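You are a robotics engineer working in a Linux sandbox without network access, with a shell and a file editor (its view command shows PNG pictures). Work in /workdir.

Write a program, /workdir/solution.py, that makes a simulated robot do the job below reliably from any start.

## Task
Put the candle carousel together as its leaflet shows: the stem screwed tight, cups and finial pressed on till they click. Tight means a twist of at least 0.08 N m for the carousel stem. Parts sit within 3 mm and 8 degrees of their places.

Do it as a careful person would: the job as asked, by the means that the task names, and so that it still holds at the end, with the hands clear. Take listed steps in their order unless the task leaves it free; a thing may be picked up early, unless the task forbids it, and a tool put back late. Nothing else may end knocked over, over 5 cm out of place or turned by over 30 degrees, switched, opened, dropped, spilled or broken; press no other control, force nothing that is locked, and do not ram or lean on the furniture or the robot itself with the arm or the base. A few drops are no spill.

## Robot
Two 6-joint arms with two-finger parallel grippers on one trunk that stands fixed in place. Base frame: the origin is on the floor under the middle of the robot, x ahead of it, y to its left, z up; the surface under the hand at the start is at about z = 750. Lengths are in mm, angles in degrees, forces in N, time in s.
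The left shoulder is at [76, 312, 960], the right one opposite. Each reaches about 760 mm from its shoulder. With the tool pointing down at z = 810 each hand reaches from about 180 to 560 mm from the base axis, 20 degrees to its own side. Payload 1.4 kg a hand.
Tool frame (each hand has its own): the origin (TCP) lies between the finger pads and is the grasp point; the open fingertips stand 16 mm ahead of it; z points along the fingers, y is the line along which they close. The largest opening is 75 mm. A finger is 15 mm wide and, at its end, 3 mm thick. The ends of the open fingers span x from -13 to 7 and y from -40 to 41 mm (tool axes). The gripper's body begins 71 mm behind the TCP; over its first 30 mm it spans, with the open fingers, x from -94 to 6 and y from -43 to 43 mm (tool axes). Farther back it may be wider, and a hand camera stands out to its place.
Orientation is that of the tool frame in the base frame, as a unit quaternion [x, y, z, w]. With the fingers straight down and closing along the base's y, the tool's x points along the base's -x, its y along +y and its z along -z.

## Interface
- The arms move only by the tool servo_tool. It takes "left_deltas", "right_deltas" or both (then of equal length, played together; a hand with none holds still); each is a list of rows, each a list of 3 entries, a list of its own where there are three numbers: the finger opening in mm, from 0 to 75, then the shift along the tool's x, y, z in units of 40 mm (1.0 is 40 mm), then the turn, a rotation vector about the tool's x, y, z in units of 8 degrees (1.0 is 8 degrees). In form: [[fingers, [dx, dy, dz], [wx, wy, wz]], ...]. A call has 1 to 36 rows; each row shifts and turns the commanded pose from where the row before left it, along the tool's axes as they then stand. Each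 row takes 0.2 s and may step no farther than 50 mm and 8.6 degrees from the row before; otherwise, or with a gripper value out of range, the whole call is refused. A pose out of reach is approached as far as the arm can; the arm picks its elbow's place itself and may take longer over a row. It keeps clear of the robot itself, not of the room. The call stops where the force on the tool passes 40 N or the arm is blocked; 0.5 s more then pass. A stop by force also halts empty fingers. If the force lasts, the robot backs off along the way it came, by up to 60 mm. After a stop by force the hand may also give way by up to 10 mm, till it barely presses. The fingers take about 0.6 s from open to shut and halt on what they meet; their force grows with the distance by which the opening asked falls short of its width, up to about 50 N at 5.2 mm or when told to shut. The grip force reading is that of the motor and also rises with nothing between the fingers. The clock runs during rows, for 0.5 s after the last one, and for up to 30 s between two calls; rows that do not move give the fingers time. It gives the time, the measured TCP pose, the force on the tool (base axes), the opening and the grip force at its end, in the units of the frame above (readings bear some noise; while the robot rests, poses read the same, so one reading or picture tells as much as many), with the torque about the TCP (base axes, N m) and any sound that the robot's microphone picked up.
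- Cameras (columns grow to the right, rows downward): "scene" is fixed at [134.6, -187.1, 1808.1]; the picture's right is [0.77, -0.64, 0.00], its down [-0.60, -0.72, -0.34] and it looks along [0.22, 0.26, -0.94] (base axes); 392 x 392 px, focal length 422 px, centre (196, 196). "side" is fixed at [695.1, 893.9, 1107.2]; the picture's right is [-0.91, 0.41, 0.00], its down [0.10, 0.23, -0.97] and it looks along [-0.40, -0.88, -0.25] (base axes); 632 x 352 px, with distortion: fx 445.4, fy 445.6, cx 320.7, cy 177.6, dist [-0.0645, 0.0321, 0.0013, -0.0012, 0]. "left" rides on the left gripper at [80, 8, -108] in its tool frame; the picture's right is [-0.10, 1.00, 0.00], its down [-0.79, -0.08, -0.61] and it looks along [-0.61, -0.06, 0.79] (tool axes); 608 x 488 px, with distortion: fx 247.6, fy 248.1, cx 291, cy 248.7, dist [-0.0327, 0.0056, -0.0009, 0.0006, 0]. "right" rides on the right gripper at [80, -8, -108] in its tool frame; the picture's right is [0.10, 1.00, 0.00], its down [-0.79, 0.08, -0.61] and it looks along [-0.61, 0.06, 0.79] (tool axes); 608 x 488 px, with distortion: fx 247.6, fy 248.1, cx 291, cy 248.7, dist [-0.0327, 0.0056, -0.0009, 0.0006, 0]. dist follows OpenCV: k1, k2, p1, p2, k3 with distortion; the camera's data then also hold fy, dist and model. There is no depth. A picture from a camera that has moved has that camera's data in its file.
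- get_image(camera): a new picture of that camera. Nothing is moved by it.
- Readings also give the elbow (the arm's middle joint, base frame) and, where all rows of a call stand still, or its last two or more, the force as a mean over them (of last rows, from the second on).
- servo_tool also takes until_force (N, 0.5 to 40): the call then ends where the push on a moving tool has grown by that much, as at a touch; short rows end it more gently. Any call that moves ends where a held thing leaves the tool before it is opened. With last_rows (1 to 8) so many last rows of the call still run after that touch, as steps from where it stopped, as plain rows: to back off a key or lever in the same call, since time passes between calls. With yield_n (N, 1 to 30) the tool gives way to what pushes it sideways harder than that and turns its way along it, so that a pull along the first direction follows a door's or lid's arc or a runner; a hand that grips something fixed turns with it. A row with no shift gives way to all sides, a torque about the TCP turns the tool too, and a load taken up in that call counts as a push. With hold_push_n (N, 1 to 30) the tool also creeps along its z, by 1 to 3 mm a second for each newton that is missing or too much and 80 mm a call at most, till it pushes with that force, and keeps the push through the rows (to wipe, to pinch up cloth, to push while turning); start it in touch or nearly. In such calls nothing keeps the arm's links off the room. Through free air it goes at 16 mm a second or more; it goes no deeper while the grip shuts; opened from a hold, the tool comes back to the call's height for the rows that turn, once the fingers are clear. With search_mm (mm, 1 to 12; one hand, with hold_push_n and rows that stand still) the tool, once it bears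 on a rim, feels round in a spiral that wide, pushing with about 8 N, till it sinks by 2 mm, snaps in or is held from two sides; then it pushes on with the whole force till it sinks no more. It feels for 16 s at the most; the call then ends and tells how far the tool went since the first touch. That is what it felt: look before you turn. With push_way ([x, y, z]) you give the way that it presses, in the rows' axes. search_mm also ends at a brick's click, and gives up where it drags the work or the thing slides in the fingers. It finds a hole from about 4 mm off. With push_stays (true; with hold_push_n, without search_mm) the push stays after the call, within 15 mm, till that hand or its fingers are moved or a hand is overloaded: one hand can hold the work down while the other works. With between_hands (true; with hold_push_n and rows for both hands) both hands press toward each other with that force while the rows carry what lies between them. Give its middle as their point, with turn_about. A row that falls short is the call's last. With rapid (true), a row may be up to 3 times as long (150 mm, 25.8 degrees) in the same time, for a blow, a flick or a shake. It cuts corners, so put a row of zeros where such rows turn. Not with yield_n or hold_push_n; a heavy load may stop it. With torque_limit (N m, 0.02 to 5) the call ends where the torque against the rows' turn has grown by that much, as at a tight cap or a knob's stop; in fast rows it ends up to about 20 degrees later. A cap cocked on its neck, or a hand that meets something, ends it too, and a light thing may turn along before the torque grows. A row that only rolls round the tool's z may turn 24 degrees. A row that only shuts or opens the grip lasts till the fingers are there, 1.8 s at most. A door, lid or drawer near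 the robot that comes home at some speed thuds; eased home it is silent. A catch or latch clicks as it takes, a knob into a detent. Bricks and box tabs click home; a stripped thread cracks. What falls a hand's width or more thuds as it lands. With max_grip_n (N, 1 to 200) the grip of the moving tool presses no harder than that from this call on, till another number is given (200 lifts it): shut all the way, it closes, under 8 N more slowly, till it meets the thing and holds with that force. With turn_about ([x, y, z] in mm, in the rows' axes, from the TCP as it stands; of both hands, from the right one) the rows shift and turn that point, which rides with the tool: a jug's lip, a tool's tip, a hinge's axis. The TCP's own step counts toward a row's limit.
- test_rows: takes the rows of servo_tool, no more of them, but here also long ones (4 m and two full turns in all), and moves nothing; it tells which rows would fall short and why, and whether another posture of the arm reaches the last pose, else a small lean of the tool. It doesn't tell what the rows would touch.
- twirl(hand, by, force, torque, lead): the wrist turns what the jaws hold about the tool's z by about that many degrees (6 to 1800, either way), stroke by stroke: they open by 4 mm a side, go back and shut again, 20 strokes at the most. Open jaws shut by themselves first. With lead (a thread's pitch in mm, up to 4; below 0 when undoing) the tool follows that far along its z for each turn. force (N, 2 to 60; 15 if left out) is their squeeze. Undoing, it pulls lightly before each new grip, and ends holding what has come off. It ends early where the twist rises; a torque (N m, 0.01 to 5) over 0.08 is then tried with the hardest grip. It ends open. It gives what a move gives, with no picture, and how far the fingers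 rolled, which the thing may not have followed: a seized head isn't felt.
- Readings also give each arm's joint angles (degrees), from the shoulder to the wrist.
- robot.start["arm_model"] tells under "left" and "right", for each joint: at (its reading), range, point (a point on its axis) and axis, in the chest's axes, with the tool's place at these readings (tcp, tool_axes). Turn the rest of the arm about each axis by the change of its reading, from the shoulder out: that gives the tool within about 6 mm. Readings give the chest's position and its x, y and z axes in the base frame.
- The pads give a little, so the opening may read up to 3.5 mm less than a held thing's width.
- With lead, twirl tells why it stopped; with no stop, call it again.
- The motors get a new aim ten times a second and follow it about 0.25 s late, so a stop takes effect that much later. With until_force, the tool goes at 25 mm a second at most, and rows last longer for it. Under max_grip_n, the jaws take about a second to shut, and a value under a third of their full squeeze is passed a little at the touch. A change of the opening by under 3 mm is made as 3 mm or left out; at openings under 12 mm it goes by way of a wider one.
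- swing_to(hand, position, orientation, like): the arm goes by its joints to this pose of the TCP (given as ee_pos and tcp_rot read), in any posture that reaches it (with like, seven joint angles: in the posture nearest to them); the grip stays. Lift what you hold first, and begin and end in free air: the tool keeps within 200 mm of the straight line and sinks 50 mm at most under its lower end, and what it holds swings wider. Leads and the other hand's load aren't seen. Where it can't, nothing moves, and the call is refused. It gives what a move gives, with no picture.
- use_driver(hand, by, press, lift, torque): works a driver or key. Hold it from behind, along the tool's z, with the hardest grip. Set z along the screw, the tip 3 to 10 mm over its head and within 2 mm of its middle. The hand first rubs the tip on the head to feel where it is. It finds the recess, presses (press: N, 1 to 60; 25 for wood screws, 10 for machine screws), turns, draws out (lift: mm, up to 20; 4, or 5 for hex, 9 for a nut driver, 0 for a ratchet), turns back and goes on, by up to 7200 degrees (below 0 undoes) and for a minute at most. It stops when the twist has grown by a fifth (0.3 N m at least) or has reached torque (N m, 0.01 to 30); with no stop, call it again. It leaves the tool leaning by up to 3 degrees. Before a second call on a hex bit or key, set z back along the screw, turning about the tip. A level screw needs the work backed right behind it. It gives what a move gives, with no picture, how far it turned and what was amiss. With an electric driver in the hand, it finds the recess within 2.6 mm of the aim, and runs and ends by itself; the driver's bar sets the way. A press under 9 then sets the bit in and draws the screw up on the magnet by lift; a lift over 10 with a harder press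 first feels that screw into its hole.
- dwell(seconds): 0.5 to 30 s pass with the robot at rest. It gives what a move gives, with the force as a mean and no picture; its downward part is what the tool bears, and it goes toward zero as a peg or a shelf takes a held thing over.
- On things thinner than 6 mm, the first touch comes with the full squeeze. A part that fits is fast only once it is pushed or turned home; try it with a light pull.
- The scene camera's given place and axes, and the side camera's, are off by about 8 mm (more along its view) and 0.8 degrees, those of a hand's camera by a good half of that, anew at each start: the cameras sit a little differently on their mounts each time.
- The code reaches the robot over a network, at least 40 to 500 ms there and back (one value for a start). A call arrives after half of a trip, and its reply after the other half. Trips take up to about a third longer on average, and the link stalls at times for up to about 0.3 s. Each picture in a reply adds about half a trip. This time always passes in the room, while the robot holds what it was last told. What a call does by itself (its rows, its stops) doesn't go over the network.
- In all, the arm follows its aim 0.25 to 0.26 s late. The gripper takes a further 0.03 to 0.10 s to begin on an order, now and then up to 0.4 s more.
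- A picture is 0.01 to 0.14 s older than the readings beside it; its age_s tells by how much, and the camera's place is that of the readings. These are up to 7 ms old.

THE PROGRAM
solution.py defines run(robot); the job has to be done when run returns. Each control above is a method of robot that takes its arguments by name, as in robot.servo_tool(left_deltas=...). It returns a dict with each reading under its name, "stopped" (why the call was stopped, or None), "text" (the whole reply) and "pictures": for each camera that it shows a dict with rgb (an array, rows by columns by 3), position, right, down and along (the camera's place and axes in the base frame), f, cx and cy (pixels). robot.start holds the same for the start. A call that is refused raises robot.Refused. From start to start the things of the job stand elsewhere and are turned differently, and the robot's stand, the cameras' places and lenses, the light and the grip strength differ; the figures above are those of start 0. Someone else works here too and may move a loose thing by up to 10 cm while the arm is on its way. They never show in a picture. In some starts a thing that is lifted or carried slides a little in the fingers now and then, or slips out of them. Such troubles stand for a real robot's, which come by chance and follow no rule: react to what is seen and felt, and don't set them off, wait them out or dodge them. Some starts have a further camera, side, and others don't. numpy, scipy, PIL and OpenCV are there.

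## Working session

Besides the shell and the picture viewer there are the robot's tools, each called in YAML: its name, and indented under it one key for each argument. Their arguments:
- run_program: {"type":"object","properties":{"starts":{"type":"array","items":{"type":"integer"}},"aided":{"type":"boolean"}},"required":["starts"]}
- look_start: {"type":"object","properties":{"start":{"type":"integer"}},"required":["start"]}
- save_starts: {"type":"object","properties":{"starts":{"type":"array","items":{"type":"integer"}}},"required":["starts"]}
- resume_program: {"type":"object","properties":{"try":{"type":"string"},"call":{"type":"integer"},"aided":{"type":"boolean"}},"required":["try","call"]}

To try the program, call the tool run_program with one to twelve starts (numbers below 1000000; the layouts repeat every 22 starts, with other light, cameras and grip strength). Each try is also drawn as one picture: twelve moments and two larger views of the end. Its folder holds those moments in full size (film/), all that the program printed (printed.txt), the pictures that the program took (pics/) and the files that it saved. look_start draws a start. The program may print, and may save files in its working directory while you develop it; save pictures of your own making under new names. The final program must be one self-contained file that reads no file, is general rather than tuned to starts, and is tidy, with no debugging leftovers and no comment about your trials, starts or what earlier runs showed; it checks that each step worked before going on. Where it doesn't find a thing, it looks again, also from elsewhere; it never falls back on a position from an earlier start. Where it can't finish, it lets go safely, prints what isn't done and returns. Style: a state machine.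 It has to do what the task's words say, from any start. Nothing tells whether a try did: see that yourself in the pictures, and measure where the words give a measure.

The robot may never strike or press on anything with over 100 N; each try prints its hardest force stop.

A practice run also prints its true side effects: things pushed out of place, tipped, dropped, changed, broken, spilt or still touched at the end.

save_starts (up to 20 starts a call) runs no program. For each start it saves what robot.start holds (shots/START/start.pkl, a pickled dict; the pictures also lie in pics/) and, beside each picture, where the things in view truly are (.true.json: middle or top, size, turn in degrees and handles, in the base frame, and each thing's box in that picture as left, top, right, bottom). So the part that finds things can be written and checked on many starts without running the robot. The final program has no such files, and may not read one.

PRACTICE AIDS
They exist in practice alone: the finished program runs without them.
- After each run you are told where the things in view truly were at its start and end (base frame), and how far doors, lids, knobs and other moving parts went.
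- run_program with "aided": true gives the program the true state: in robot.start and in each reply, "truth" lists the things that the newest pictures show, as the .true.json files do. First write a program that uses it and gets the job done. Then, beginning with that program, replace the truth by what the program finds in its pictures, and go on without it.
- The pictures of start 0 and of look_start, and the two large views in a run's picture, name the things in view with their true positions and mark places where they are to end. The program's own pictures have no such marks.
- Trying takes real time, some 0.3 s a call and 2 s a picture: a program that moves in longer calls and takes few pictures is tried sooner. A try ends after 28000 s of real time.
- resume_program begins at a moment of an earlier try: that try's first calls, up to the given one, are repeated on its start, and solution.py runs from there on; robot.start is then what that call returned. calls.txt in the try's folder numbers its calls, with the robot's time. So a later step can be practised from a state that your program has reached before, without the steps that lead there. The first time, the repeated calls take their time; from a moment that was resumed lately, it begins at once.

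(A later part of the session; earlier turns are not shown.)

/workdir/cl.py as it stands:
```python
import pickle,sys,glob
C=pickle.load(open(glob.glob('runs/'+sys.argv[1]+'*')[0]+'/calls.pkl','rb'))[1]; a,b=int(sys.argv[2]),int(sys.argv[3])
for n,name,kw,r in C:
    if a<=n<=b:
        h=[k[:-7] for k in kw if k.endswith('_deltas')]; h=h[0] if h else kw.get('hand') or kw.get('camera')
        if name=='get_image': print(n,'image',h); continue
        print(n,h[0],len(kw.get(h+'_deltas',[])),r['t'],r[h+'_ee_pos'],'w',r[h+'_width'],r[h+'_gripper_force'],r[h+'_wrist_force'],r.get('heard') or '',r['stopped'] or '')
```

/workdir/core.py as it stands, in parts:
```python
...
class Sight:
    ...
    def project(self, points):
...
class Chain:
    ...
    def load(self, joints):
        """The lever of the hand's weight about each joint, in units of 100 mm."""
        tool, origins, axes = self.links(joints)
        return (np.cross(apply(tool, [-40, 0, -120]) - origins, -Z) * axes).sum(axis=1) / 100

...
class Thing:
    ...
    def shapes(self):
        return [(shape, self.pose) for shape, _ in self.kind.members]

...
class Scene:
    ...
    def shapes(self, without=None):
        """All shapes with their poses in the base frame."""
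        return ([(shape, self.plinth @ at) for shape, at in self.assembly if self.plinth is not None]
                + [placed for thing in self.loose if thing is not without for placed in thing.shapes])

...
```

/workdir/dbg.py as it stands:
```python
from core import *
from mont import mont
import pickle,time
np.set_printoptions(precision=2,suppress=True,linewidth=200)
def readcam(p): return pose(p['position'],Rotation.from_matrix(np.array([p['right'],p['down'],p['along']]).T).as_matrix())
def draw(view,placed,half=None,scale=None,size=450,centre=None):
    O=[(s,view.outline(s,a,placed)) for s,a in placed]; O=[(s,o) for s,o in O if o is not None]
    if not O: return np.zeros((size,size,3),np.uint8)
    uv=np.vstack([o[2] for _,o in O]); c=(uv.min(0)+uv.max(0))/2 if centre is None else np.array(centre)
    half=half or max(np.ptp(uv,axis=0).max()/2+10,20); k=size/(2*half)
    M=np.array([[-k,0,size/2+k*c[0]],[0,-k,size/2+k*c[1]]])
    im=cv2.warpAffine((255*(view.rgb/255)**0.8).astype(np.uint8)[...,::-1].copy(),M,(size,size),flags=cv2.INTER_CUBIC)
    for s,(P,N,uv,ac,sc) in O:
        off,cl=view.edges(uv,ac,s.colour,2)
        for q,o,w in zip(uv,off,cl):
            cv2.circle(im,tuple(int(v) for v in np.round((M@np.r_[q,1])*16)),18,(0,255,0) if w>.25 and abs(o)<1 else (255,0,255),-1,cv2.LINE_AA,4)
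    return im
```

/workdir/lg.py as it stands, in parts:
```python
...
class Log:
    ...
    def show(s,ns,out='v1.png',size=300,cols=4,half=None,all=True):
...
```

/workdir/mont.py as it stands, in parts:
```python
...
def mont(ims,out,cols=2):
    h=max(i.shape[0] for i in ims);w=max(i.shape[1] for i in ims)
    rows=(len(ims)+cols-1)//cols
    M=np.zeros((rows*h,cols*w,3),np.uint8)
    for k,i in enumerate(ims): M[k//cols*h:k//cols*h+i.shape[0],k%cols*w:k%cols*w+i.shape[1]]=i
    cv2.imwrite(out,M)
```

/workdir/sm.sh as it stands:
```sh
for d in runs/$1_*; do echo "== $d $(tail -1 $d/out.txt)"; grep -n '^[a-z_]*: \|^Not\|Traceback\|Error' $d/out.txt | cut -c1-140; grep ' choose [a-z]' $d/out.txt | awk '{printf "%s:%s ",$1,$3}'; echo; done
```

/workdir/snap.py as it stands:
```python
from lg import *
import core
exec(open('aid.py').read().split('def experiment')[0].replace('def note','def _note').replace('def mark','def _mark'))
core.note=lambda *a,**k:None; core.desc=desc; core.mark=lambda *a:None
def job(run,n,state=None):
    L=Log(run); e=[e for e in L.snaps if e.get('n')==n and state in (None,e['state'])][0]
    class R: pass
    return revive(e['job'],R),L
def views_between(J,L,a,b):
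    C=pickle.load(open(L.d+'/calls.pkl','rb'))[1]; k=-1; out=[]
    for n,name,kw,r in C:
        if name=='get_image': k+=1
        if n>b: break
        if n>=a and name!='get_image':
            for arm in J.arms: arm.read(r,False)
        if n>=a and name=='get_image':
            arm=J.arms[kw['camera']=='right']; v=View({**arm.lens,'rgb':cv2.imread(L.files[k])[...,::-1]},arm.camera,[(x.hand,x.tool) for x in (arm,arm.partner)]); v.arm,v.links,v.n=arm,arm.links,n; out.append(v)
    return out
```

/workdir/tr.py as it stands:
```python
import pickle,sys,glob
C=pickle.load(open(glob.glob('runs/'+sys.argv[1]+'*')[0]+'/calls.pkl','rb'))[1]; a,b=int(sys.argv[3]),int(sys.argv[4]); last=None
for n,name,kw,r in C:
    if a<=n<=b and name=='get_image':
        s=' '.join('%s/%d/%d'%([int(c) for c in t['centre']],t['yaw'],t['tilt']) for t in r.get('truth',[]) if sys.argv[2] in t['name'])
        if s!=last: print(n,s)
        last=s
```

```bash
cd /workdir; sh sm.sh 038 2>&1 | cut -c1-260; for s in 122 103; do echo "=== $s"; sed -n '/choose finial/,$p' runs/038_start$s/out.txt | grep -v "anchor\| sight " | cut -c1-170 | head -60; done
```

```text
== runs/038_start101 end cpu 294.213093658
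32:choose 32:stem 307:choose 307:cup 334:choose 334:cup 371:choose 371:cup 403:choose 403:cup 433:choose 433:tree 469:choose 469:tree 504:choose 504:candle 537:choose 537:candle 578:choose 578:candle 618:choose 618:candle 650:choose 650:vane 691:choose 691:fin
== runs/038_start102 end cpu 296.409236485
196:enter: the plinth is not where it was
203:enter: the plinth is not where it was
34:choose 34:stem 347:choose 347:cup 375:choose 375:cup 452:choose 452:cup 486:choose 486:cup 520:choose 520:tree 596:choose 596:tree 632:choose 632:candle 679:choose 679:candle 715:choose 715:candle 758:choose 758:candle 792:choose 792:vane 824:choose 824:fin
== runs/038_start103 end cpu 335.636554803
304:enter: the vane wheel is not seen in the fingers
308:aim: the vane wheel is not seen in the fingers
316:sink: the vane wheel is not seen in the fingers
319:carry: stopped in row 15 (right hand): the held thing left the tool; the commanded pose is now the measured one
419:Not done: vane wheel, finial
32:choose 32:stem 277:choose 277:cup 318:choose 318:cup 350:choose 350:cup 379:choose 379:cup 411:choose 411:tree 448:choose 448:tree 483:choose 483:tree 525:choose 525:candle 557:choose 557:candle 591:choose 591:candle 625:choose 625:candle 660:choose 660:van
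== runs/038_start104 end cpu 313.222040748
102:carry: stopped in row 5 (right hand): the held thing left the tool; the commanded pose is now the measured one
351:grasp: the fingers have missed the finial
32:choose 32:stem 307:choose 307:cup 335:choose 335:cup 385:choose 385:cup 432:choose 432:cup 468:choose 468:cup 498:choose 498:tree 541:choose 541:tree 583:choose 583:candle 649:choose 649:candle 711:choose 711:candle 745:choose 745:candle 778:choose 778:vane
== runs/038_start105 end cpu 287.571700136
48:choose 48:stem 316:choose 316:cup 343:choose 343:cup 377:choose 377:cup 388:choose 388:cup 423:choose 423:cup 444:choose 444:cup 533:choose 533:tree 582:choose 582:tree 624:choose 624:candle 678:choose 678:candle 717:choose 717:candle 755:choose 755:candle 
== runs/038_start106 end cpu 340.788333112
32:choose 32:stem 392:choose 392:cup 422:choose 422:cup 467:choose 467:cup 497:choose 497:cup 526:choose 526:tree 558:choose 558:tree 580:choose 580:tree 613:choose 613:candle 655:choose 655:candle 691:choose 691:candle 729:choose 729:candle 762:choose 762:van
== runs/038_start107 end cpu 290.250557551
341:press: the finial does not click
31:choose 31:stem 404:choose 404:cup 434:choose 434:cup 461:choose 461:cup 491:choose 491:cup 522:choose 522:tree 558:choose 558:tree 594:choose 594:candle 630:choose 630:candle 662:choose 662:candle 701:choose 701:candle 737:choose 737:vane 773:choose 773:fin
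== runs/038_start108 end cpu 346.678693819
46:carry: stopped in row 5 (right hand): the held thing left the tool; the commanded pose is now the measured one
62:carry: stopped in row 5 (right hand): the held thing left the tool; the commanded pose is now the measured one
163:carry: stopped in row 6 (left hand): the held thing left the tool; the commanded pose is now the measured one
209:grasp: stopped in row 5 (left hand): the held thing left the tool; the commanded pose is now the measured one
38:choose 38:stem 58:choose 58:stem 85:choose 85:stem 105:choose 105:stem 373:choose 373:cup 401:choose 401:cup 422:choose 422:cup 460:choose 460:cup 482:choose 482:cup 500:choose 500:cup 542:choose 542:cup 567:choose 567:cup 594:choose 594:tree 630:choose 630
== runs/038_start109 end cpu 269.45368303
32:choose 32:stem 313:choose 313:cup 359:choose 359:cup 402:choose 402:cup 434:choose 434:cup 481:choose 481:tree 541:choose 541:tree 545:choose 545:tree 581:choose 581:candle 621:choose 621:candle 663:choose 663:candle 704:choose 704:candle 737:choose 737:van
== runs/038_start122 end cpu 320.506638939
44:choose 44:stem 311:choose 311:cup 358:choose 358:cup 391:choose 391:cup 431:choose 431:cup 462:choose 462:tree 498:choose 498:tree 506:choose 506:tree 535:choose 535:tree 566:choose 566:candle 604:choose 604:candle 637:choose 637:candle 682:choose 682:candl
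=== 122
762 choose finial [ 609. -366.  758.] 90 r c33 l90 a13 -7/19>134/10 [311.  51. 758.] 113 
765  target finial 0.74 [-5.1  3.5  0.7 -0.1  0.  -3. ] T [603, -337, 758] -148 90 P [553, -59] -91
765 > grasp cpu 273
767  above 0.67 [ 0.3 -1.7 -0.9 -0.4  0.1  1.6] T [603, -337, 758] -148 90 P [553, -59] -91
776 grip 1.5 26.9 0.1 
777 > carry cpu 274
780 > lay cpu 274
785 laid 0.36 [-0.3 -1.3 -1.6 13.9 14.4  0. ] 
788 > choose cpu 274
788 choose finial [330.  71. 758.] 90 l c44 l-59 a13 -135/30>-34/59 seat 44 
791  target finial 0.0 [0. 0. 0. 0. 0. 0.] T [614, -325, 758] -16 90 P [553, -59] -91
791 > search cpu 275
807 found finial 0.53 [ 663. -197.  758.] 90 
807 > choose cpu 280
807 choose finial [ 663. -197.  758.] 90 r c29 l90 a13 29/39>135/9 [311.  51. 758.] 109 
810  target finial 0.0 [0. 0. 0. 0. 0. 0.] T [614, -325, 758] -16 90 P [553, -59] -91
810 > search cpu 291
814 found finial 0.71 [ 615. -353.  758.] 90 
814 > choose cpu 293
814 choose finial [ 615. -353.  758.] 90 r c24 l90 a13 -16/29>134/10 [311.  51. 758.] 104 
816  target finial 0.72 [ 0.4  1.1 -0.9 -0.   0.  -0.7] T [614, -325, 758] -16 90 P [553, -59] -91
816 > grasp cpu 306
818  above 0.74 [ 0.  -3.   0.  -1.3  0.4 -1.5] T [614, -325, 758] -16 90 P [553, -59] -91
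823 grip 1.3 26.9 0.1 
824 > carry cpu 307
827 > lay cpu 307
831 laid 0.36 [ 2.1  1.8  1.4 28.6 28.   0.1] 
834 > choose cpu 307
834 choose finial [323.  63. 758.] 90 l c44 l-59 a13 -135/30>-34/59 seat 44 
837  target finial 0.0 [0. 0. 0. 0. 0. 0.] T [636, -327, 758] -178 90 P [553, -59] -91
837 > search cpu 308
854 found finial 0.57 [659. -65. 778.] 90 
854 > choose cpu 313
854 > reconsider cpu 317
854 > search cpu 317
858 found finial 0.54 [704. -88. 758.] 90 
858 > choose cpu 319
858 > reconsider cpu 320
858 > search cpu 320
end cpu 320.506638939
=== 103
```

```bash
cd /workdir; export OMP_NUM_THREADS=1; python cl.py 038_start122 765 788 | cut -c1-200; python tr.py 038_start122 finial 765 790; python - <<'E'
import pickle
C=pickle.load(open('runs/038_start122/calls.pkl','rb'))[1]
for n,name,kw,r in C:
    if n in (775,776,777):
        print(n,{k:(v[0],len(v)) if isinstance(v,list) else v for k,v in kw.items()}); print(r['text'][-600:])
E
grep -h " grip " runs/03[2-8]_*/out.txt | awk '$5<8' | head -30
```

```text
765 image right
766 r 21 1704.1 [599.3, -341.0, 807.3] w 42.0 0.0 [1.4, 0.1, -1.1]  
767 image right
768 r 8 1706.6 [607.1, -337.6, 793.9] w 42.0 0.0 [-1.5, -0.1, -0.2]  
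769 r 2 1707.7 [605.4, -336.6, 794.2] w 42.0 0.1 [1.9, -0.1, 0.7]  
770 r 11 1710.5 [600.8, -336.1, 780.5] w 42.0 0.1 [0.7, -0.4, 0.0]  
771 r 7 1712.5 [599.0, -336.0, 775.4] w 42.0 0.1 [-2.5, -0.3, -0.1]  
772 r 2 1713.5 [597.6, -336.4, 772.2] w 42.0 0.1 [1.4, -0.1, -0.2]  
773 r 2 1714.5 [597.5, -336.4, 772.0] w 42.0 0.0 [-1.2, -0.4, 0.0]  
774 r 2 1715.5 [597.8, -336.6, 771.4] w 42.0 0.1 [-1.2, 0.3, 1.1]  
775 r 6 1717.4 [597.7, -336.4, 771.2] w 42.0 0.0 [0.2, -0.3, 0.8]  
776 r 3 1718.6 [598.0, -336.3, 771.3] w 26.9 0.1 [-1.5, 1.2, 0.6]  
777 r 10 1721.2 [594.8, -335.3, 796.2] w 0.0 0.0 [-0.4, -0.5, -0.6]  
778 r 0 1722.4 [594.7, -335.1, 796.0] w 0.0 0.0 [-0.6, 0.5, -0.1]  
779 r 36 1730.2 [296.7, 75.7, 781.3] w 0.0 0.0 [-0.2, 0.4, 0.6]  
780 r 5 1731.9 [298.2, 76.7, 781.8] w 0.0 0.0 [-0.8, 0.6, -0.3]  
781 r 6 1733.7 [301.1, 70.7, 777.7] w 0.0 0.0 [-1.1, -0.5, 0.1]  
782 r 7 1735.7 [300.5, 69.7, 774.5] w 0.0 0.0 [0.3, -0.1, -0.8]  
783 r 7 1737.7 [299.3, 68.5, 770.9] w 0.0 0.1 [0.2, 0.0, -0.4]  
784 r 7 1739.7 [298.2, 67.6, 767.8] w 0.0 0.3 [-0.5, -0.2, -0.4]  
785 r 7 1741.7 [298.5, 67.3, 767.7] w 0.0 0.2 [-1.0, -0.7, 1.1]  
786 r 3 1743.0 [298.9, 67.5, 767.8] w 0.0 0.0 [0.1, 0.0, 0.0]  
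787 r 3 1744.2 [307.9, 79.7, 772.6] w 43.0 0.1 [1.8, 0.3, 0.8]  
788 r 11 1747.0 [307.7, 80.0, 813.5] w 43.0 0.1 [0.1, -0.2, -0.2]  
765 [603, -337, 758]/-148/90
775 {'right_deltas': ([43, [np.float64(0.29608581591472216), np.float64(-0.02686186975956275), np.float64(0.3628895185866668)], [np.float64(-0.03208086250810677), np.float64(0.2272595320576297), np.float64(0.053337627250169384)]], 6)}
9
left_gripper_force: 0.1
left_joint angles: [-24.1, -1.4, 0.0, 102.8, 76.2, 86.7, -21.0]
left_elbow: [73.0, 306.0, 1223.9]
right_ee_pos: [597.7, -336.4, 771.2]
right_tcp_rot: [-0.046, 0.982, 0.075, 0.168]
right_wrist_force: [0.2, -0.3, 0.8]
right_ft_torque: [0.05, 0.04, 0.02]
right_width: 42.0
right_gripper_force: 0.0
right_joint angles: [-6.6, 65.5, 0.0, 51.6, 45.0, 78.5, -10.1]
right_elbow: [318.1, -330.1, 1070.0]
right joints allow a turn about the tool's z of: [130.0, -110.0]
chest position: [-0.0, 0.0, 960.1]
chest axes: [[1.0, 0.0, 0.0], [0.0, 1.0, 0.0], [0.0, 0.0, 1.0]]
stops so far: 1
776 {'right_deltas': ([0.0, [np.float64(-0.05218926267782535), np.float64(0.008893695504046662), np.float64(-0.06374476621029998)], [np.float64(0.0004867412658627759), np.float64(-0.04347701120219562), np.float64(-0.015588384440835913)]], 3), 'max_grip_n': 12}
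 angles: [-24.1, -1.3, 0.0, 102.8, 76.2, 86.7, -21.0]
left_elbow: [73.0, 306.0, 1223.9]
right_ee_pos: [598.0, -336.3, 771.3]
right_tcp_rot: [-0.046, 0.982, 0.076, 0.169]
right_wrist_force: [-1.5, 1.2, 0.6]
right_mean force: [-2.17, 0.0, 0.1]
right_ft_torque: [0.01, -0.02, 0.0]
right_width: 26.9
right_gripper_force: 0.1
right_joint angles: [-6.6, 65.5, 0.0, 51.5, 45.0, 78.5, -10.1]
right_elbow: [319.1, -329.9, 1069.2]
right joints allow a turn about the tool's z of: [130.0, -110.0]
chest position: [-0.0, 0.0, 960.1]
chest axes: [[1.0, 0.0, 0.0], [0.0, 1.0, 0.0], [0.0, 0.0, 1.0]]
stops so far: 1
777 {'right_deltas': ([0.0, [np.float64(-0.32796775154415914), np.float64(0.06059709366459174), np.float64(-0.5329148985381551)], [np.float64(0.02263086214929634), np.float64(-0.1749058930012651), np.float64(-0.03267449002756674)]], 10)}
eft_gripper_force: 0.0
left_joint angles: [-24.1, -1.3, 0.0, 102.8, 76.2, 86.7, -21.0]
left_elbow: [73.0, 306.0, 1223.9]
right_ee_pos: [594.8, -335.3, 796.2]
right_tcp_rot: [-0.045, 0.983, 0.077, 0.161]
right_wrist_force: [-0.4, -0.5, -0.6]
right_ft_torque: [-0.01, 0.02, -0.01]
right_width: 0.0
right_gripper_force: 0.0
right_joint angles: [-6.5, 63.9, 0.0, 48.8, 50.1, 78.4, -10.1]
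right_elbow: [314.9, -329.0, 1076.0]
right joints allow a turn about the tool's z of: [130.0, -110.0]
chest position: [-0.0, 0.0, 960.1]
chest axes: [[1.0, 0.0, 0.0], [0.0, 1.0, 0.0], [0.0, 0.0, 1.0]]
stops so far: 1
565 grip 0.9 12.5 5.0 
833 grip 1.7 12.2 7.8 
1041 grip 1.7 23.9 0.1 
527 grip 3.3 31.2 6.6 
686 grip 0.4 57.6 7.2 
802 grip 1.2 12.4 3.7 
795 grip 1.3 12.0 1.3 
687 grip 1.3 12.0 0.3 
729 grip 2.1 27.2 0.1 
565 grip 1.5 12.4 3.6 
714 grip 2.0 13.3 0.1 
728 grip 0.7 11.8 1.1 
638 grip 0.8 12.4 4.8 
703 grip 1.4 12.2 3.3 
810 grip 0.6 27.0 0.1 
715 grip 1.9 12.2 6.0 
752 grip 1.5 12.2 4.2 
776 grip 1.5 26.9 0.1 
823 grip 1.3 26.9 0.1 
```

```bash
cd /workdir; sed -n '/choose vane/,$p' runs/038_start103/out.txt | grep -v "anchor\| sight " | cut -c1-190 | head -75
```

```text
660 choose vane wheel [ 509. -263.  778.] 0 r c17 l-50 a10 8/50>17/49 seat 17 
664  target vane wheel 0.66 [2.7 2.1 0.4 0.  0.7 0.2] T [517, -245, 776] -90 0 P [490, -51] -91
664 > grasp cpu 225
666  above 0.49 [-2.9 -0.3 -0.7 -0.3 -0.7 -1. ] T [517, -245, 776] -90 0 P [490, -51] -91
670 grip 1.4 14.3 28.0 
671 > carry cpu 226
672 > watch cpu 226
675 hover m [0.82 0.77 0.32] miss [-2.82  2.52 44.75] lean [-0.73  0.7 ] own [-0.3 -1.  -0.3] T [487, -47, 935] -61 1 P [490, -51] -91
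684 trim 0.33 [ 0.11  0.27 36.61] 
enter: the vane wheel is not seen in the fingers
688 > recover cpu 234
692 > carry cpu 234
693 > watch cpu 234
aim: the vane wheel is not seen in the fingers
696 > recover cpu 238
700 > carry cpu 238
701 > watch cpu 238
704 hover m [0.86 0.86 0.3 ] miss [ 2.13  0.93 43.74] lean [-2.23 -2.47] own [ 1.  -0.1  0.1] T [491, -49, 934] -60 5 P [490, -51] -91
710 trim 0.2 [ 0.24  0.24 36.47] 
714 landed m [0.79 0.76 0.35] miss [-0.34 -1.4  18.03] lean [-0.81  0.47] own [-2.3 -0.2 -0.4] T [488, -51, 909] -60 2 P [489, -51] -91
714 > sink cpu 244
sink: the vane wheel is not seen in the fingers
718 > recover cpu 247
722 > carry cpu 247
carry: stopped in row 15 (right hand): the held thing left the tool; the commanded pose is now the measured one
724 > recover cpu 247
728 > search cpu 247
800 > widen cpu 272
800 > search cpu 272
906 > widen cpu 307
906 > search cpu 307
1010 > give_up cpu 335
Not done: vane wheel, finial
end cpu 335.636554803
```

```bash
cd /workdir; export OMP_NUM_THREADS=1; cat t60.py; cat lg.py; grep -h "hover\|landed\|sunk" /dev/null; for d in runs/03[5-8]_*; do sed -n '/choose vane/,/choose fin/p' $d/out.txt | grep " m \[" | awk -v d=$d 'BEGIN{printf "%s ",substr(d,6)} {match($0,/m \[[^]]*\]/); s=substr($0,RSTART+3,RLENGTH-4); n=split(s,a," "); printf "%s ",a[n]} END{print ""}'; done
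```

```text
from lg import *
import sys
L=Log(sys.argv[1]); L.show([int(a) for a in sys.argv[2:]],size=400,cols=3,half=None)
from dbg import *
import glob
KN={k.name:k for k in (STEMS,CUPS,TREES,CANDLES,WHEELS,FINIALS)}
class Log:
    def __init__(s,run):
        s.d=sorted(glob.glob(f'runs/{run}*'))[0]; s.L=pickle.load(open(s.d+'/log.pkl','rb')); s.files=[f for f in sorted(glob.glob(s.d+'/pics/*.png'),key=lambda f:int(f.split('/')[-1].split('_')[0])) if '/000_' not in f]
        s.notes={e[0]:e for e in s.L if isinstance(e,tuple)}; s.snaps=[e for e in s.L if isinstance(e,dict)]
    def view(s,p,cam,hands):
        v=View({**p,'rgb':cv2.imread(s.files[p['k']])[...,::-1]},cam); v.hands=[(hand_at(sd,round(w)),m) for sd,w,m in hands]; return v
    def get(s,n):
        _,tag,V,kind,part,plinth,fitted=s.notes[n]
        class C: pass
        C.marks={**s.snaps[0].get('marks',{}),'plinth':plinth}; S=Scene(C); S.sheet=s.snaps[0].get('sheet'); S.fitted=[Thing(KN[k],p) for k,p in fitted]
        return [s.view(*v) for v in V],KN[kind],part,S
    def show(s,ns,out='v1.png',size=300,cols=4,half=None,all=True):
        ims=[]
        for n in ns:
            V,K,part,S=s.get(n)
            for v in V:
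                c=v.project(apply(part,K.middle*0.5))[0]
                im=draw(v,Thing(K,part).shapes+(S.shapes() if all else []),half=half or 45*250/length(part[:3,3]-v.camera[:3,3]),centre=c,size=size); cv2.putText(im,str(n),(3,15),0,.5,(255,255,255),1); ims.append(im)
        mont(ims,out,cols)
035_start60 
035_start61 0.6 0.68 0.57 
035_start62 0.54 0.44 0.42 
035_start63 0.41 0.47 0.43 
036_start100 
036_start47 0.35 0.42 0.39 0.4 0.42 
036_start64 0.47 0.42 0.43 
036_start65 0.39 0.39 0.37 
036_start73 0.44 0.43 0.44 
036_start81 0.39 0.48 0.4 
037_start100 
037_start67 
037_start68 0.42 0.39 0.37 0.38 0.39 0.28 0.31 0.42 0.43 0.43 0.43 0.43 0.48 0.49 0.49 0.45 0.56 0.58 
037_start81 
038_start101 0.49 0.48 0.53 0.45 
038_start102 0.43 0.47 0.46 
038_start103 0.32 0.3 0.35 
038_start104 0.56 0.57 0.55 
038_start105 0.45 0.51 0.53 
038_start106 0.46 0.44 0.45 
038_start107 0.57 0.49 0.51 
038_start108 0.41 0.45 0.41 
038_start109 0.54 0.56 0.51 
038_start122 0.33 0.38 0.36 
```

```bash
cd /workdir; cat src/c_vision.py; grep -n "WHEEL\|BLADES\|Blades" -A3 src/b_shapes.py | head -80
```

```text
# ---------------------------------------------------------------- seeing

def ramp(value, low, high):
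    return np.clip((value - low) / (high - low), 0, 1)


def sample(image, uv):
    uv = uv.astype(np.float32).reshape(len(uv), -1, 2)
    return cv2.remap(image, uv, None, cv2.INTER_LINEAR, borderMode=cv2.BORDER_REPLICATE)


class Sight:
    """What a camera at some pose has in its picture; hands are (Hand, tool pose) pairs, its own first."""

    def __init__(self, picture, camera, hands=()):
        self.picture, self.camera = picture, camera
        self.hands = [(hand, inverse(tool) @ camera) for hand, tool in hands]
        self.focal = np.array([picture['f'], picture.get('fy', picture['f'])])
        self.centre = np.array([picture['cx'], picture['cy']])
        self.lens = np.array(picture.get('dist', np.zeros(5)), float)
        self.size = np.array(picture['rgb'].shape[1::-1])

    @property
    def tool(self):
        return self.camera @ inverse(self.hands[0][1])

    def project(self, points):
        local = apply(inverse(self.camera), np.atleast_2d(points))
        x, y = np.clip(local[:, :2] / np.maximum(local[:, 2:], 1.0), -2.5, 2.5).T
        k1, k2, p1, p2, k3 = self.lens
        r2 = x * x + y * y
        scale = 1 + r2 * (k1 + r2 * (k2 + r2 * k3))
        bent = np.c_[x * scale + 2 * p1 * x * y + p2 * (r2 + 2 * x * x),
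                     y * scale + p1 * (r2 + 2 * y * y) + 2 * p2 * x * y]
        return bent * self.focal + self.centre

    def rays(self, uv):
        bent = (np.atleast_2d(uv) - self.centre) / self.focal
        flat = cv2.undistortPoints(bent.reshape(-1, 1, 2), np.eye(3), self.lens).reshape(-1, 2)
        return unit(np.c_[flat, np.ones(len(flat))]) @ self.camera[:3, :3].T

    def on_level(self, uv, z):
        rays, eye = self.rays(uv), self.camera[:3, 3]
        return eye + rays * ((z - eye[2]) / np.minimum(rays[:, 2:], -1e-3))

    def shows(self, points, margin=1.0):
        """Which points are in the picture and not behind a hand."""
        uv = self.project(points)
        shown = ((uv > 4) & (uv < self.size - 5)).all(axis=1)
        for hand, mount in self.hands:
            shown &= ~hand.hides(mount[:3, 3], apply(mount @ inverse(self.camera), points), margin)
        return shown

    def reaches(self, points, shapes):
        """Which points none of the shapes hides."""
        eye, free = self.camera[:3, 3], np.ones(len(points), bool)
        rays, ranges = unit(points - eye), np.linalg.norm(points - eye, axis=1)
        for shape, at in shapes:
            near = (rays @ (at[:3, 3] - eye)) ** 2 > length(at[:3, 3] - eye) ** 2 - shape.size ** 2
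            if near.any():
                free[near] &= shape.depth(apply(inverse(at), eye), rays[near] @ at[:3, :3]) > ranges[near] - 3
        return free


class View(Sight):
    """One picture, and how much each of its pixels looks like each material."""

    def __init__(self, picture, camera, hands=()):
        super().__init__(picture, camera, hands)
        self.rgb = cv2.GaussianBlur(picture['rgb'].astype(np.float32), (0, 0), 0.6)
        log = np.log(self.rgb + 10)
        self.redness = log[..., 0] - log[..., 1]
        self.yellowness = log[..., 1] - log[..., 2] - 0.85 * self.redness
        self.maps = {}

    def material(self, colour):
        if colour not in self.maps:
            self.maps[colour] = self.classify(colour).astype(np.float32)
        return self.maps[colour]

    def classify(self, colour):
        if colour == 'red':
            return ramp(-self.yellowness, 0.05, 0.45)
        if colour == 'green':
            return ramp(-self.redness, -0.1, 0.2)
        if colour == 'dark':
            return -np.log(self.rgb[..., 0] + 10) - self.redness
        if colour == 'bore':
            return -0.7 * np.log(self.rgb[..., 1] + 10)
        if colour == 'shine':
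            return ramp(self.rgb[..., 1], 170, 235)
        if colour == 'wood':
            return ramp(self.yellowness, 0.05, 0.16)
        if colour == 'paper':
            return ramp(-self.redness, -0.22, -0.08) * ramp(self.rgb[..., 1], 50, 90)
        warm = ramp(self.redness, -0.1, 0.02)
        if colour == 'brass':
            return ramp(self.yellowness, 0.2, 0.6) * warm
        levels = np.clip(self.yellowness * 200 + 100, 0, 255).astype(np.uint8)
        around = (cv2.medianBlur(levels, 41) - 100.0) / 200
        return ramp(self.yellowness - around, 0.0, 0.22) * warm

    def edges(self, uv, across, colour, reach):
        """For each outline point, how far outward the part's edge lies and how clear it is."""
        steps = np.arange(-reach - 2.5, reach + 2.6, 0.5)
        line = uv[:, None] + steps[None, :, None] * across[:, None]
        rgb = sample(self.rgb, line)
        own = sample(self.material(colour), line)
        window = lambda v, k: v[:, 5 + k:len(steps) - 5 + k]
        inner = lambda v: (window(v, -2) + window(v, -3) + window(v, -4)) / 3
        outer = lambda v: (window(v, 2) + window(v, 3) + window(v, 4)) / 3
        slopes = [np.linalg.norm(window(rgb, k + 1) - window(rgb, k - 1), axis=2) for k in (-1, 0, 1)]
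        fall = np.full_like(slopes[1], 0.25) if colour == 'steel' else inner(own) - outer(own)
        if colour in ('brass', 'pin'):
            shine = sample(self.material('shine'), line)
            fall += 0.6 * np.maximum(inner(shine) - outer(shine), 0) * (1 - outer(own))
        if colour in ('red', 'green', 'brass'):
            fall += 0.4 * ramp(outer(rgb[..., 1]) - inner(rgb[..., 1]), 60, 140) * ramp(inner(rgb[..., 1]), 90, 50)
        clear = np.clip(fall, 0, 0.6) / 0.6 * ramp(slopes[1], 3, 20)
        clear *= (slopes[1] >= slopes[0]) & (slopes[1] > slopes[2])
        offsets = steps[5:-5]
        best = np.arange(len(uv)), np.argmax(clear * np.exp(-(offsets / reach) ** 2), axis=1)
        before, peak, after = (s[best] for s in slopes)
        fine = 0.25 * (after - before) / np.maximum(2 * peak - before - after, 1e-6)
        return offsets[best[1]] + np.clip(fine, -0.25, 0.25), clear[best]

    def outline(self, shape, at, others=()):
        """The shape's outline points that nothing hides: place, normal, pixel, pixel normal, scale."""
        eye = self.camera[:3, 3]
        own_eye = apply(inverse(at), eye)
        spacing = length(own_eye) / self.focal[0] * np.clip(shape.radius / 4, 1.2, 2.5)
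        points, normals = shape.outline(own_eye, spacing)
        if not len(points):
            return None
        points, normals = apply(at, points), normals @ at[:3, :3].T
        uv = self.project(points)
        keep = self.shows(points)
        for other, other_at in others:
            if keep.any() and other_at is not at:
                back = inverse(other_at)
                rays = unit(points + 0.7 * normals - eye) @ back[:3, :3].T
                ahead = np.inf if other.colour == shape.colour else np.linalg.norm(points - eye, axis=1) - 1.5
                keep &= other.depth(apply(back, eye), rays) >= ahead
        points, normals, uv = points[keep], normals[keep], uv[keep]
        if not len(uv):
            return None
        tangent = unit(self.project(points + 0.1 * unit(np.cross(normals, points - eye))) - uv)
        across = np.c_[tangent[:, 1], -tangent[:, 0]]
        scale = ((self.project(points + 0.1 * normals) - uv) * across).sum(axis=1) / 0.1
        return points, normals, uv, across * np.sign(scale)[:, None], np.abs(scale)


def outlines(views, members, at, others):
    """What each view shows of the outline of each member of a group of shapes at some pose."""
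    placed = [(shape, at @ local) for shape, local in members]
    for view, (index, (shape, shape_at)) in itertools.product(views, enumerate(placed)):
        found = view.outline(shape, shape_at, placed + list(others))
        if found is not None:
            yield view, index, shape.colour, found


def match_colour(views, members, at, others, spreads):
    """The score and the shift, within three spreads, that has most of each material just inside its outline."""
    counts = np.clip(np.linalg.norm(spreads, axis=0) * 1.5, 0, 14).astype(int)
    steps = box(*(np.arange(-n, n + 1) * 3 / max(n, 1) for n in counts))
    steps = steps[np.linalg.norm(steps, axis=1) < 3.1]
    shifts, scores, total = steps @ spreads.T, np.zeros(len(steps)), 20
    for view, _, colour, (points, _, uv, across, _) in outlines(views, members, at, others):
        if colour != 'steel':
            moved = uv + np.tensordot(shifts, np.stack([view.project(points + axis) - uv for axis in (X, Y, Z)]), 1)
            scores += (sample(view.material(colour), moved - 1.7 * across)
                       - sample(view.material(colour), moved + 1.7 * across)).sum(axis=1)
            total += len(uv)
    best = np.argmax(scores / total - 0.008 * (steps ** 2).sum(axis=1))
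    return scores[best] / total, shifts[best]


class Fit:
    """The pose of a rigid group of shapes that best matches their outlines in some views.

    spread is how far the start pose may be off: three shifts and three turns along `axes`.
    """

    def __init__(self, views, members, start, spread, axes=None, others=(), reaches=(6, 4, 3, 2, 1.5), search=True):
        axes, spread = np.eye(3) if axes is None else axes, np.asarray(spread, float)
        frame = np.kron(np.eye(2), axes)
        prior = frame @ np.diag(spread ** -2) @ frame.T
        self.pose = shifted(start, match_colour(views, members, start, others, axes * spread[:3])[1]) if search else start
        for reach in reaches:
            rows, offsets, clear = self.measure(views, members, others, reach)
            drift, step = twist_between(start, self.pose), np.zeros(6)
            for _ in range(4):
                weights = clear / (1 + ((offsets - rows @ step) / (0.3 * reach)) ** 2) / (0.5 * reach) ** 2
                self.seen = rows.T @ (rows * weights[:, None])
                step = np.linalg.solve(self.seen + prior, rows.T @ (weights * offsets) - prior @ drift)
            self.pose = nudged(self.pose, step)
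        self.hits = (clear > 0.25) & (np.abs(offsets - rows @ step) < 1.0)
        self.match = float(self.hits.mean()) if len(clear) else 0.0
        self.colour = match_colour(views, members, self.pose, others, np.zeros((3, 3)))[0]
        self.merit = (self.match + self.colour) / 2

    def measure(self, views, members, others, reach):
        rows, offsets, clear, owners = [np.zeros((0, 6))], [[]], [[]], []
        for view, index, colour, (points, normals, uv, across, scale) in outlines(views, members, self.pose, others):
            arm = np.radians(np.cross(points - self.pose[:3, 3], normals))
            rows.append(np.c_[normals, arm] * scale[:, None])
            offset, clearness = view.edges(uv, across, colour, reach)
            offsets.append(offset)
            clear.append(clearness)
            owners += [index] * len(uv)
        self.owner = np.array(owners, int)
        return np.vstack(rows), np.concatenate(offsets), np.concatenate(clear)


BARE_PLINTH = ([(SCREW, pose())] + [(STUD, pose(p)) for p in STUD_PLACES]
               + [(DOWEL, pose(p)) for p in DOWEL_PLACES])


def find_plinth(view):
    """The bare plinth, known by the pattern of its seven pins, or None."""
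    blobs = cv2.GaussianBlur(view.material('pin'), (0, 0), 1.5) - cv2.GaussianBlur(view.material('pin'), (0, 0), 5)
    v, u = np.nonzero((blobs >= cv2.dilate(blobs, np.ones((9, 9)))) & (blobs > 0.1))
    if len(u) < 6:
        return None
    spots, eye = view.on_level(np.c_[u, v].astype(float), PLINTH_Z + 4), view.camera[:3, 3]
    spots = spots[view.shows(spots) & (np.linalg.norm(spots, axis=1) < 1150)]
    pins, guesses = np.array([local[:2, 3] for _, local in BARE_PLINTH]), []
    for middle in spots:
        around = (spots - middle)[:, :2]
        ranges = np.linalg.norm(around, axis=1)
        for pair in itertools.permutations(around[(ranges > 48) & (ranges < 92)], 2):
            warp = np.transpose(pair) @ np.linalg.inv(pins[1:3].T)
            likeness = warp[:, 0] + [warp[1, 1], -warp[0, 1]]
            if length(warp[:, 0] - likeness / 2) < 0.15:
                score = np.exp(-(cdist(pins @ warp.T, around).min(axis=1) / 7) ** 2).sum()
                at = pose(eye + (middle - eye) * 2 / length(likeness) - 4 * Z, turn(Z * bearing(likeness)))
                guesses += [(score - 0.2 * max((ranges < 75).sum() - 7, 0), at)] * int(score > 4.3)
    fits = [Fit([view], BARE_PLINTH, at, [15, 15, 15, 4, 4, 4], reaches=(6, 4, 3, 2, 2), search=False)
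            for _, at in sorted(guesses, key=lambda guess: -guess[0])[:3]]
    best = max(fits, key=lambda fit: fit.hits.sum(), default=None)
    return best if best and best.match > 0.45 and len(set(best.owner[best.hits])) >= 6 else None
73:class Blades:
74-    """The vane wheel's eight flat blades; corners are (radius, half width) along one of them."""
75-
76-    colour = 'brass'
--
166:WHEEL = Shape('vane wheel', 'brass', [(7.9, 0), (7.9, 20)])
167:BLADES = Blades([(7.9, 2.3), (49.9, 11), (53.9, 0)], 5, 20.7)
168-FINIAL = Shape('finial', 'red', [(7.8, 0), (7.8, 15.3), (0.9, 30)])
169-BOARDS = ('candle board', 'trimmings board')
170-BOARD = Block((75, 110), BOARD_Z - TABLE_Z)
```

```bash
cd /workdir; export OMP_NUM_THREADS=1; sed -n 73,112p src/b_shapes.py; python - <<'E'
from lg import *
L=Log('038_start103'); L.show([675,704,714],size=480,cols=3,half=150,all=False)
E
```

```text
class Blades:
    """The vane wheel's eight flat blades; corners are (radius, half width) along one of them."""

    colour = 'brass'

    def __init__(self, corners, height, pitch):
        self.half = np.array(corners, float)
        self.radius = self.size = self.half[:, 0].max()
        self.frames = [pose(Z * height, turn(Z * 45 * i) @ turn(X * pitch)) for i in range(8)]
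        self.rim = np.vstack([self.half * [1, -1], self.half[-2::-1]]) @ np.eye(2, 3)
        edge = np.vstack([np.linspace(p, q, int(length(q - p) / 7) + 2) for p, q in zip(self.rim[:-1], self.rim[1:])])
        self.points = np.vstack([apply(frame, edge) for frame in self.frames])

    def depth(self, eye, rays):
        nearest = np.full(len(rays), np.inf)
        for frame in self.frames:
            start, way = apply(inverse(frame), eye), rays @ frame[:3, :3]
            t = -start[2] / np.where(np.abs(way[:, 2]) < 1e-9, 1e-9, way[:, 2])
            x, y = (start[:2] + t[:, None] * way[:, :2]).T
            hit = (t > 0) & (np.abs(y) < np.interp(x, *self.half.T, left=0, right=0))
            nearest = np.where(hit, np.minimum(nearest, t), nearest)
        return nearest

    def outline(self, eye, spacing):
        points, normals = [], []
        facing = lambda frame: abs(unit(eye - apply(frame, 30 * X)) @ frame[:3, 2])
        for frame in [frame for frame in self.frames if facing(frame) > 0.2] or self.frames:
            rim = apply(frame, self.rim)
            for p, q in zip(rim[:-1], rim[1:]):
                count = int(length(q - p) / spacing / 1.5) + 1
                points.append(p + (q - p) * (np.arange(count)[:, None] + 0.5) / count)
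                normals.append(unit(np.cross(q - p, eye - points[-1])) * np.sign((eye - p) @ frame[:3, 2]))
        points, normals = np.vstack(points), np.vstack(normals)
        free = np.isinf(self.depth(eye, unit(points + 0.7 * normals - eye)))
        return points[free], normals[free]


class Bore:
    """The dark mouth of a hole in the top of a part."""
```

View /workdir/v1.png

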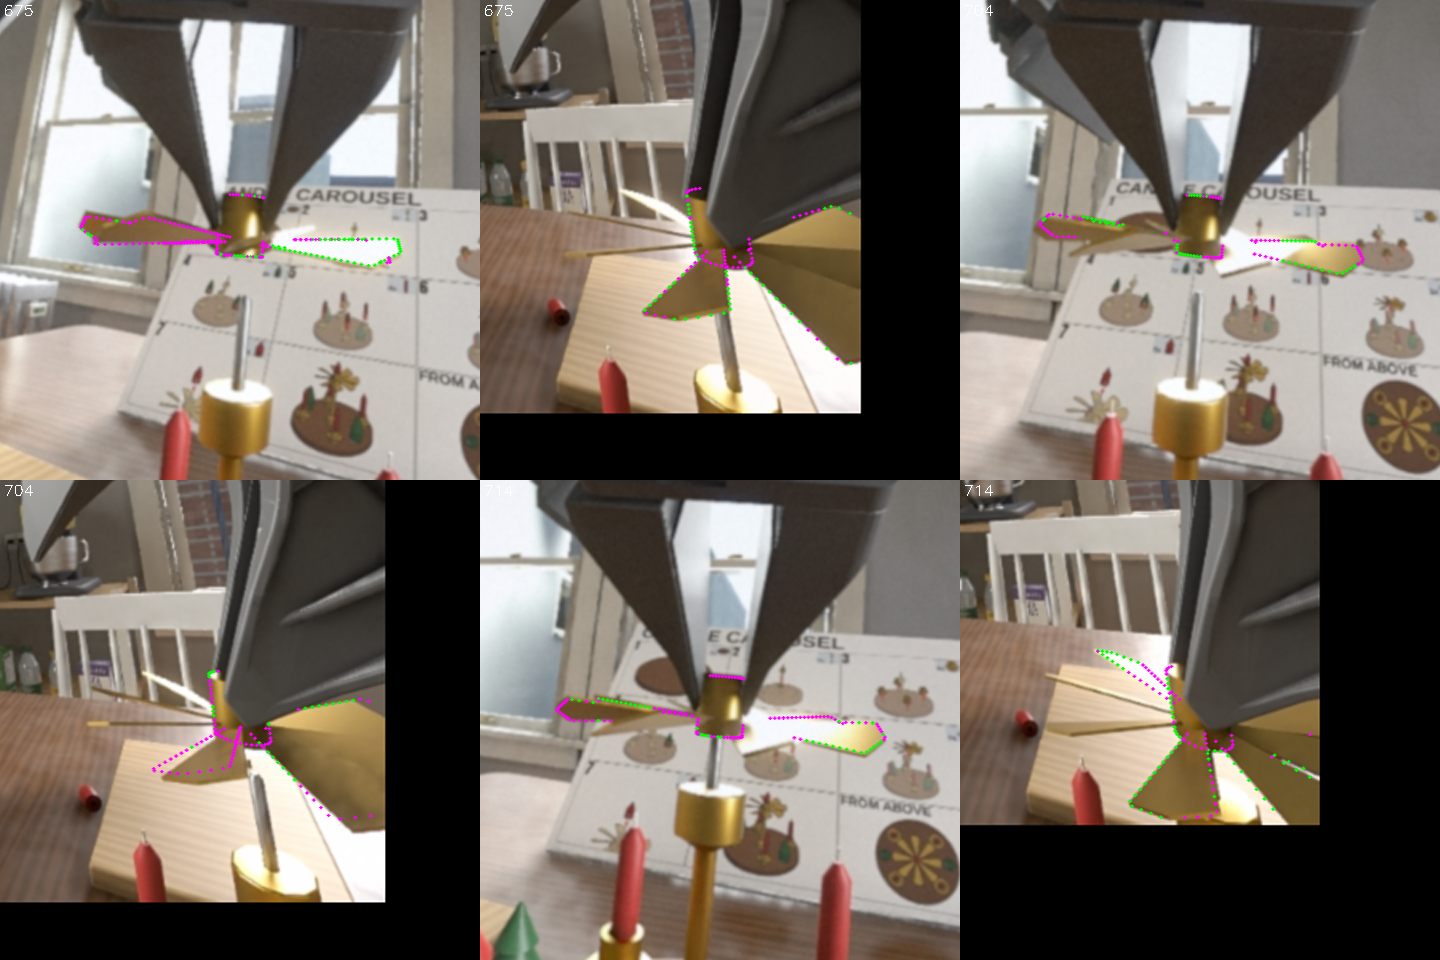

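```bash
cd /workdir; export OMP_NUM_THREADS=1; cat > t81.py <<'E'
from snap import *
ims=[]
for n0,a,b,p in ((791,803,807,[663,-197,758]),(837,850,854,[659,-65,778]),(854,855,858,[704,-88,758])):
    J,L=job('038_start122',n0,'search')
    for v in views_between(J,L,a,b)[-2:]:
        c=v.project(np.array(p,float))[0]
        im=draw(v,J.scene.shapes(),half=90,centre=c,size=360); cv2.circle(im,(180,180),14,(0,255,255),1); ims.append(im)
mont(ims,'v1.png',3)
E
python t81.py
```

```text
(no output)
```

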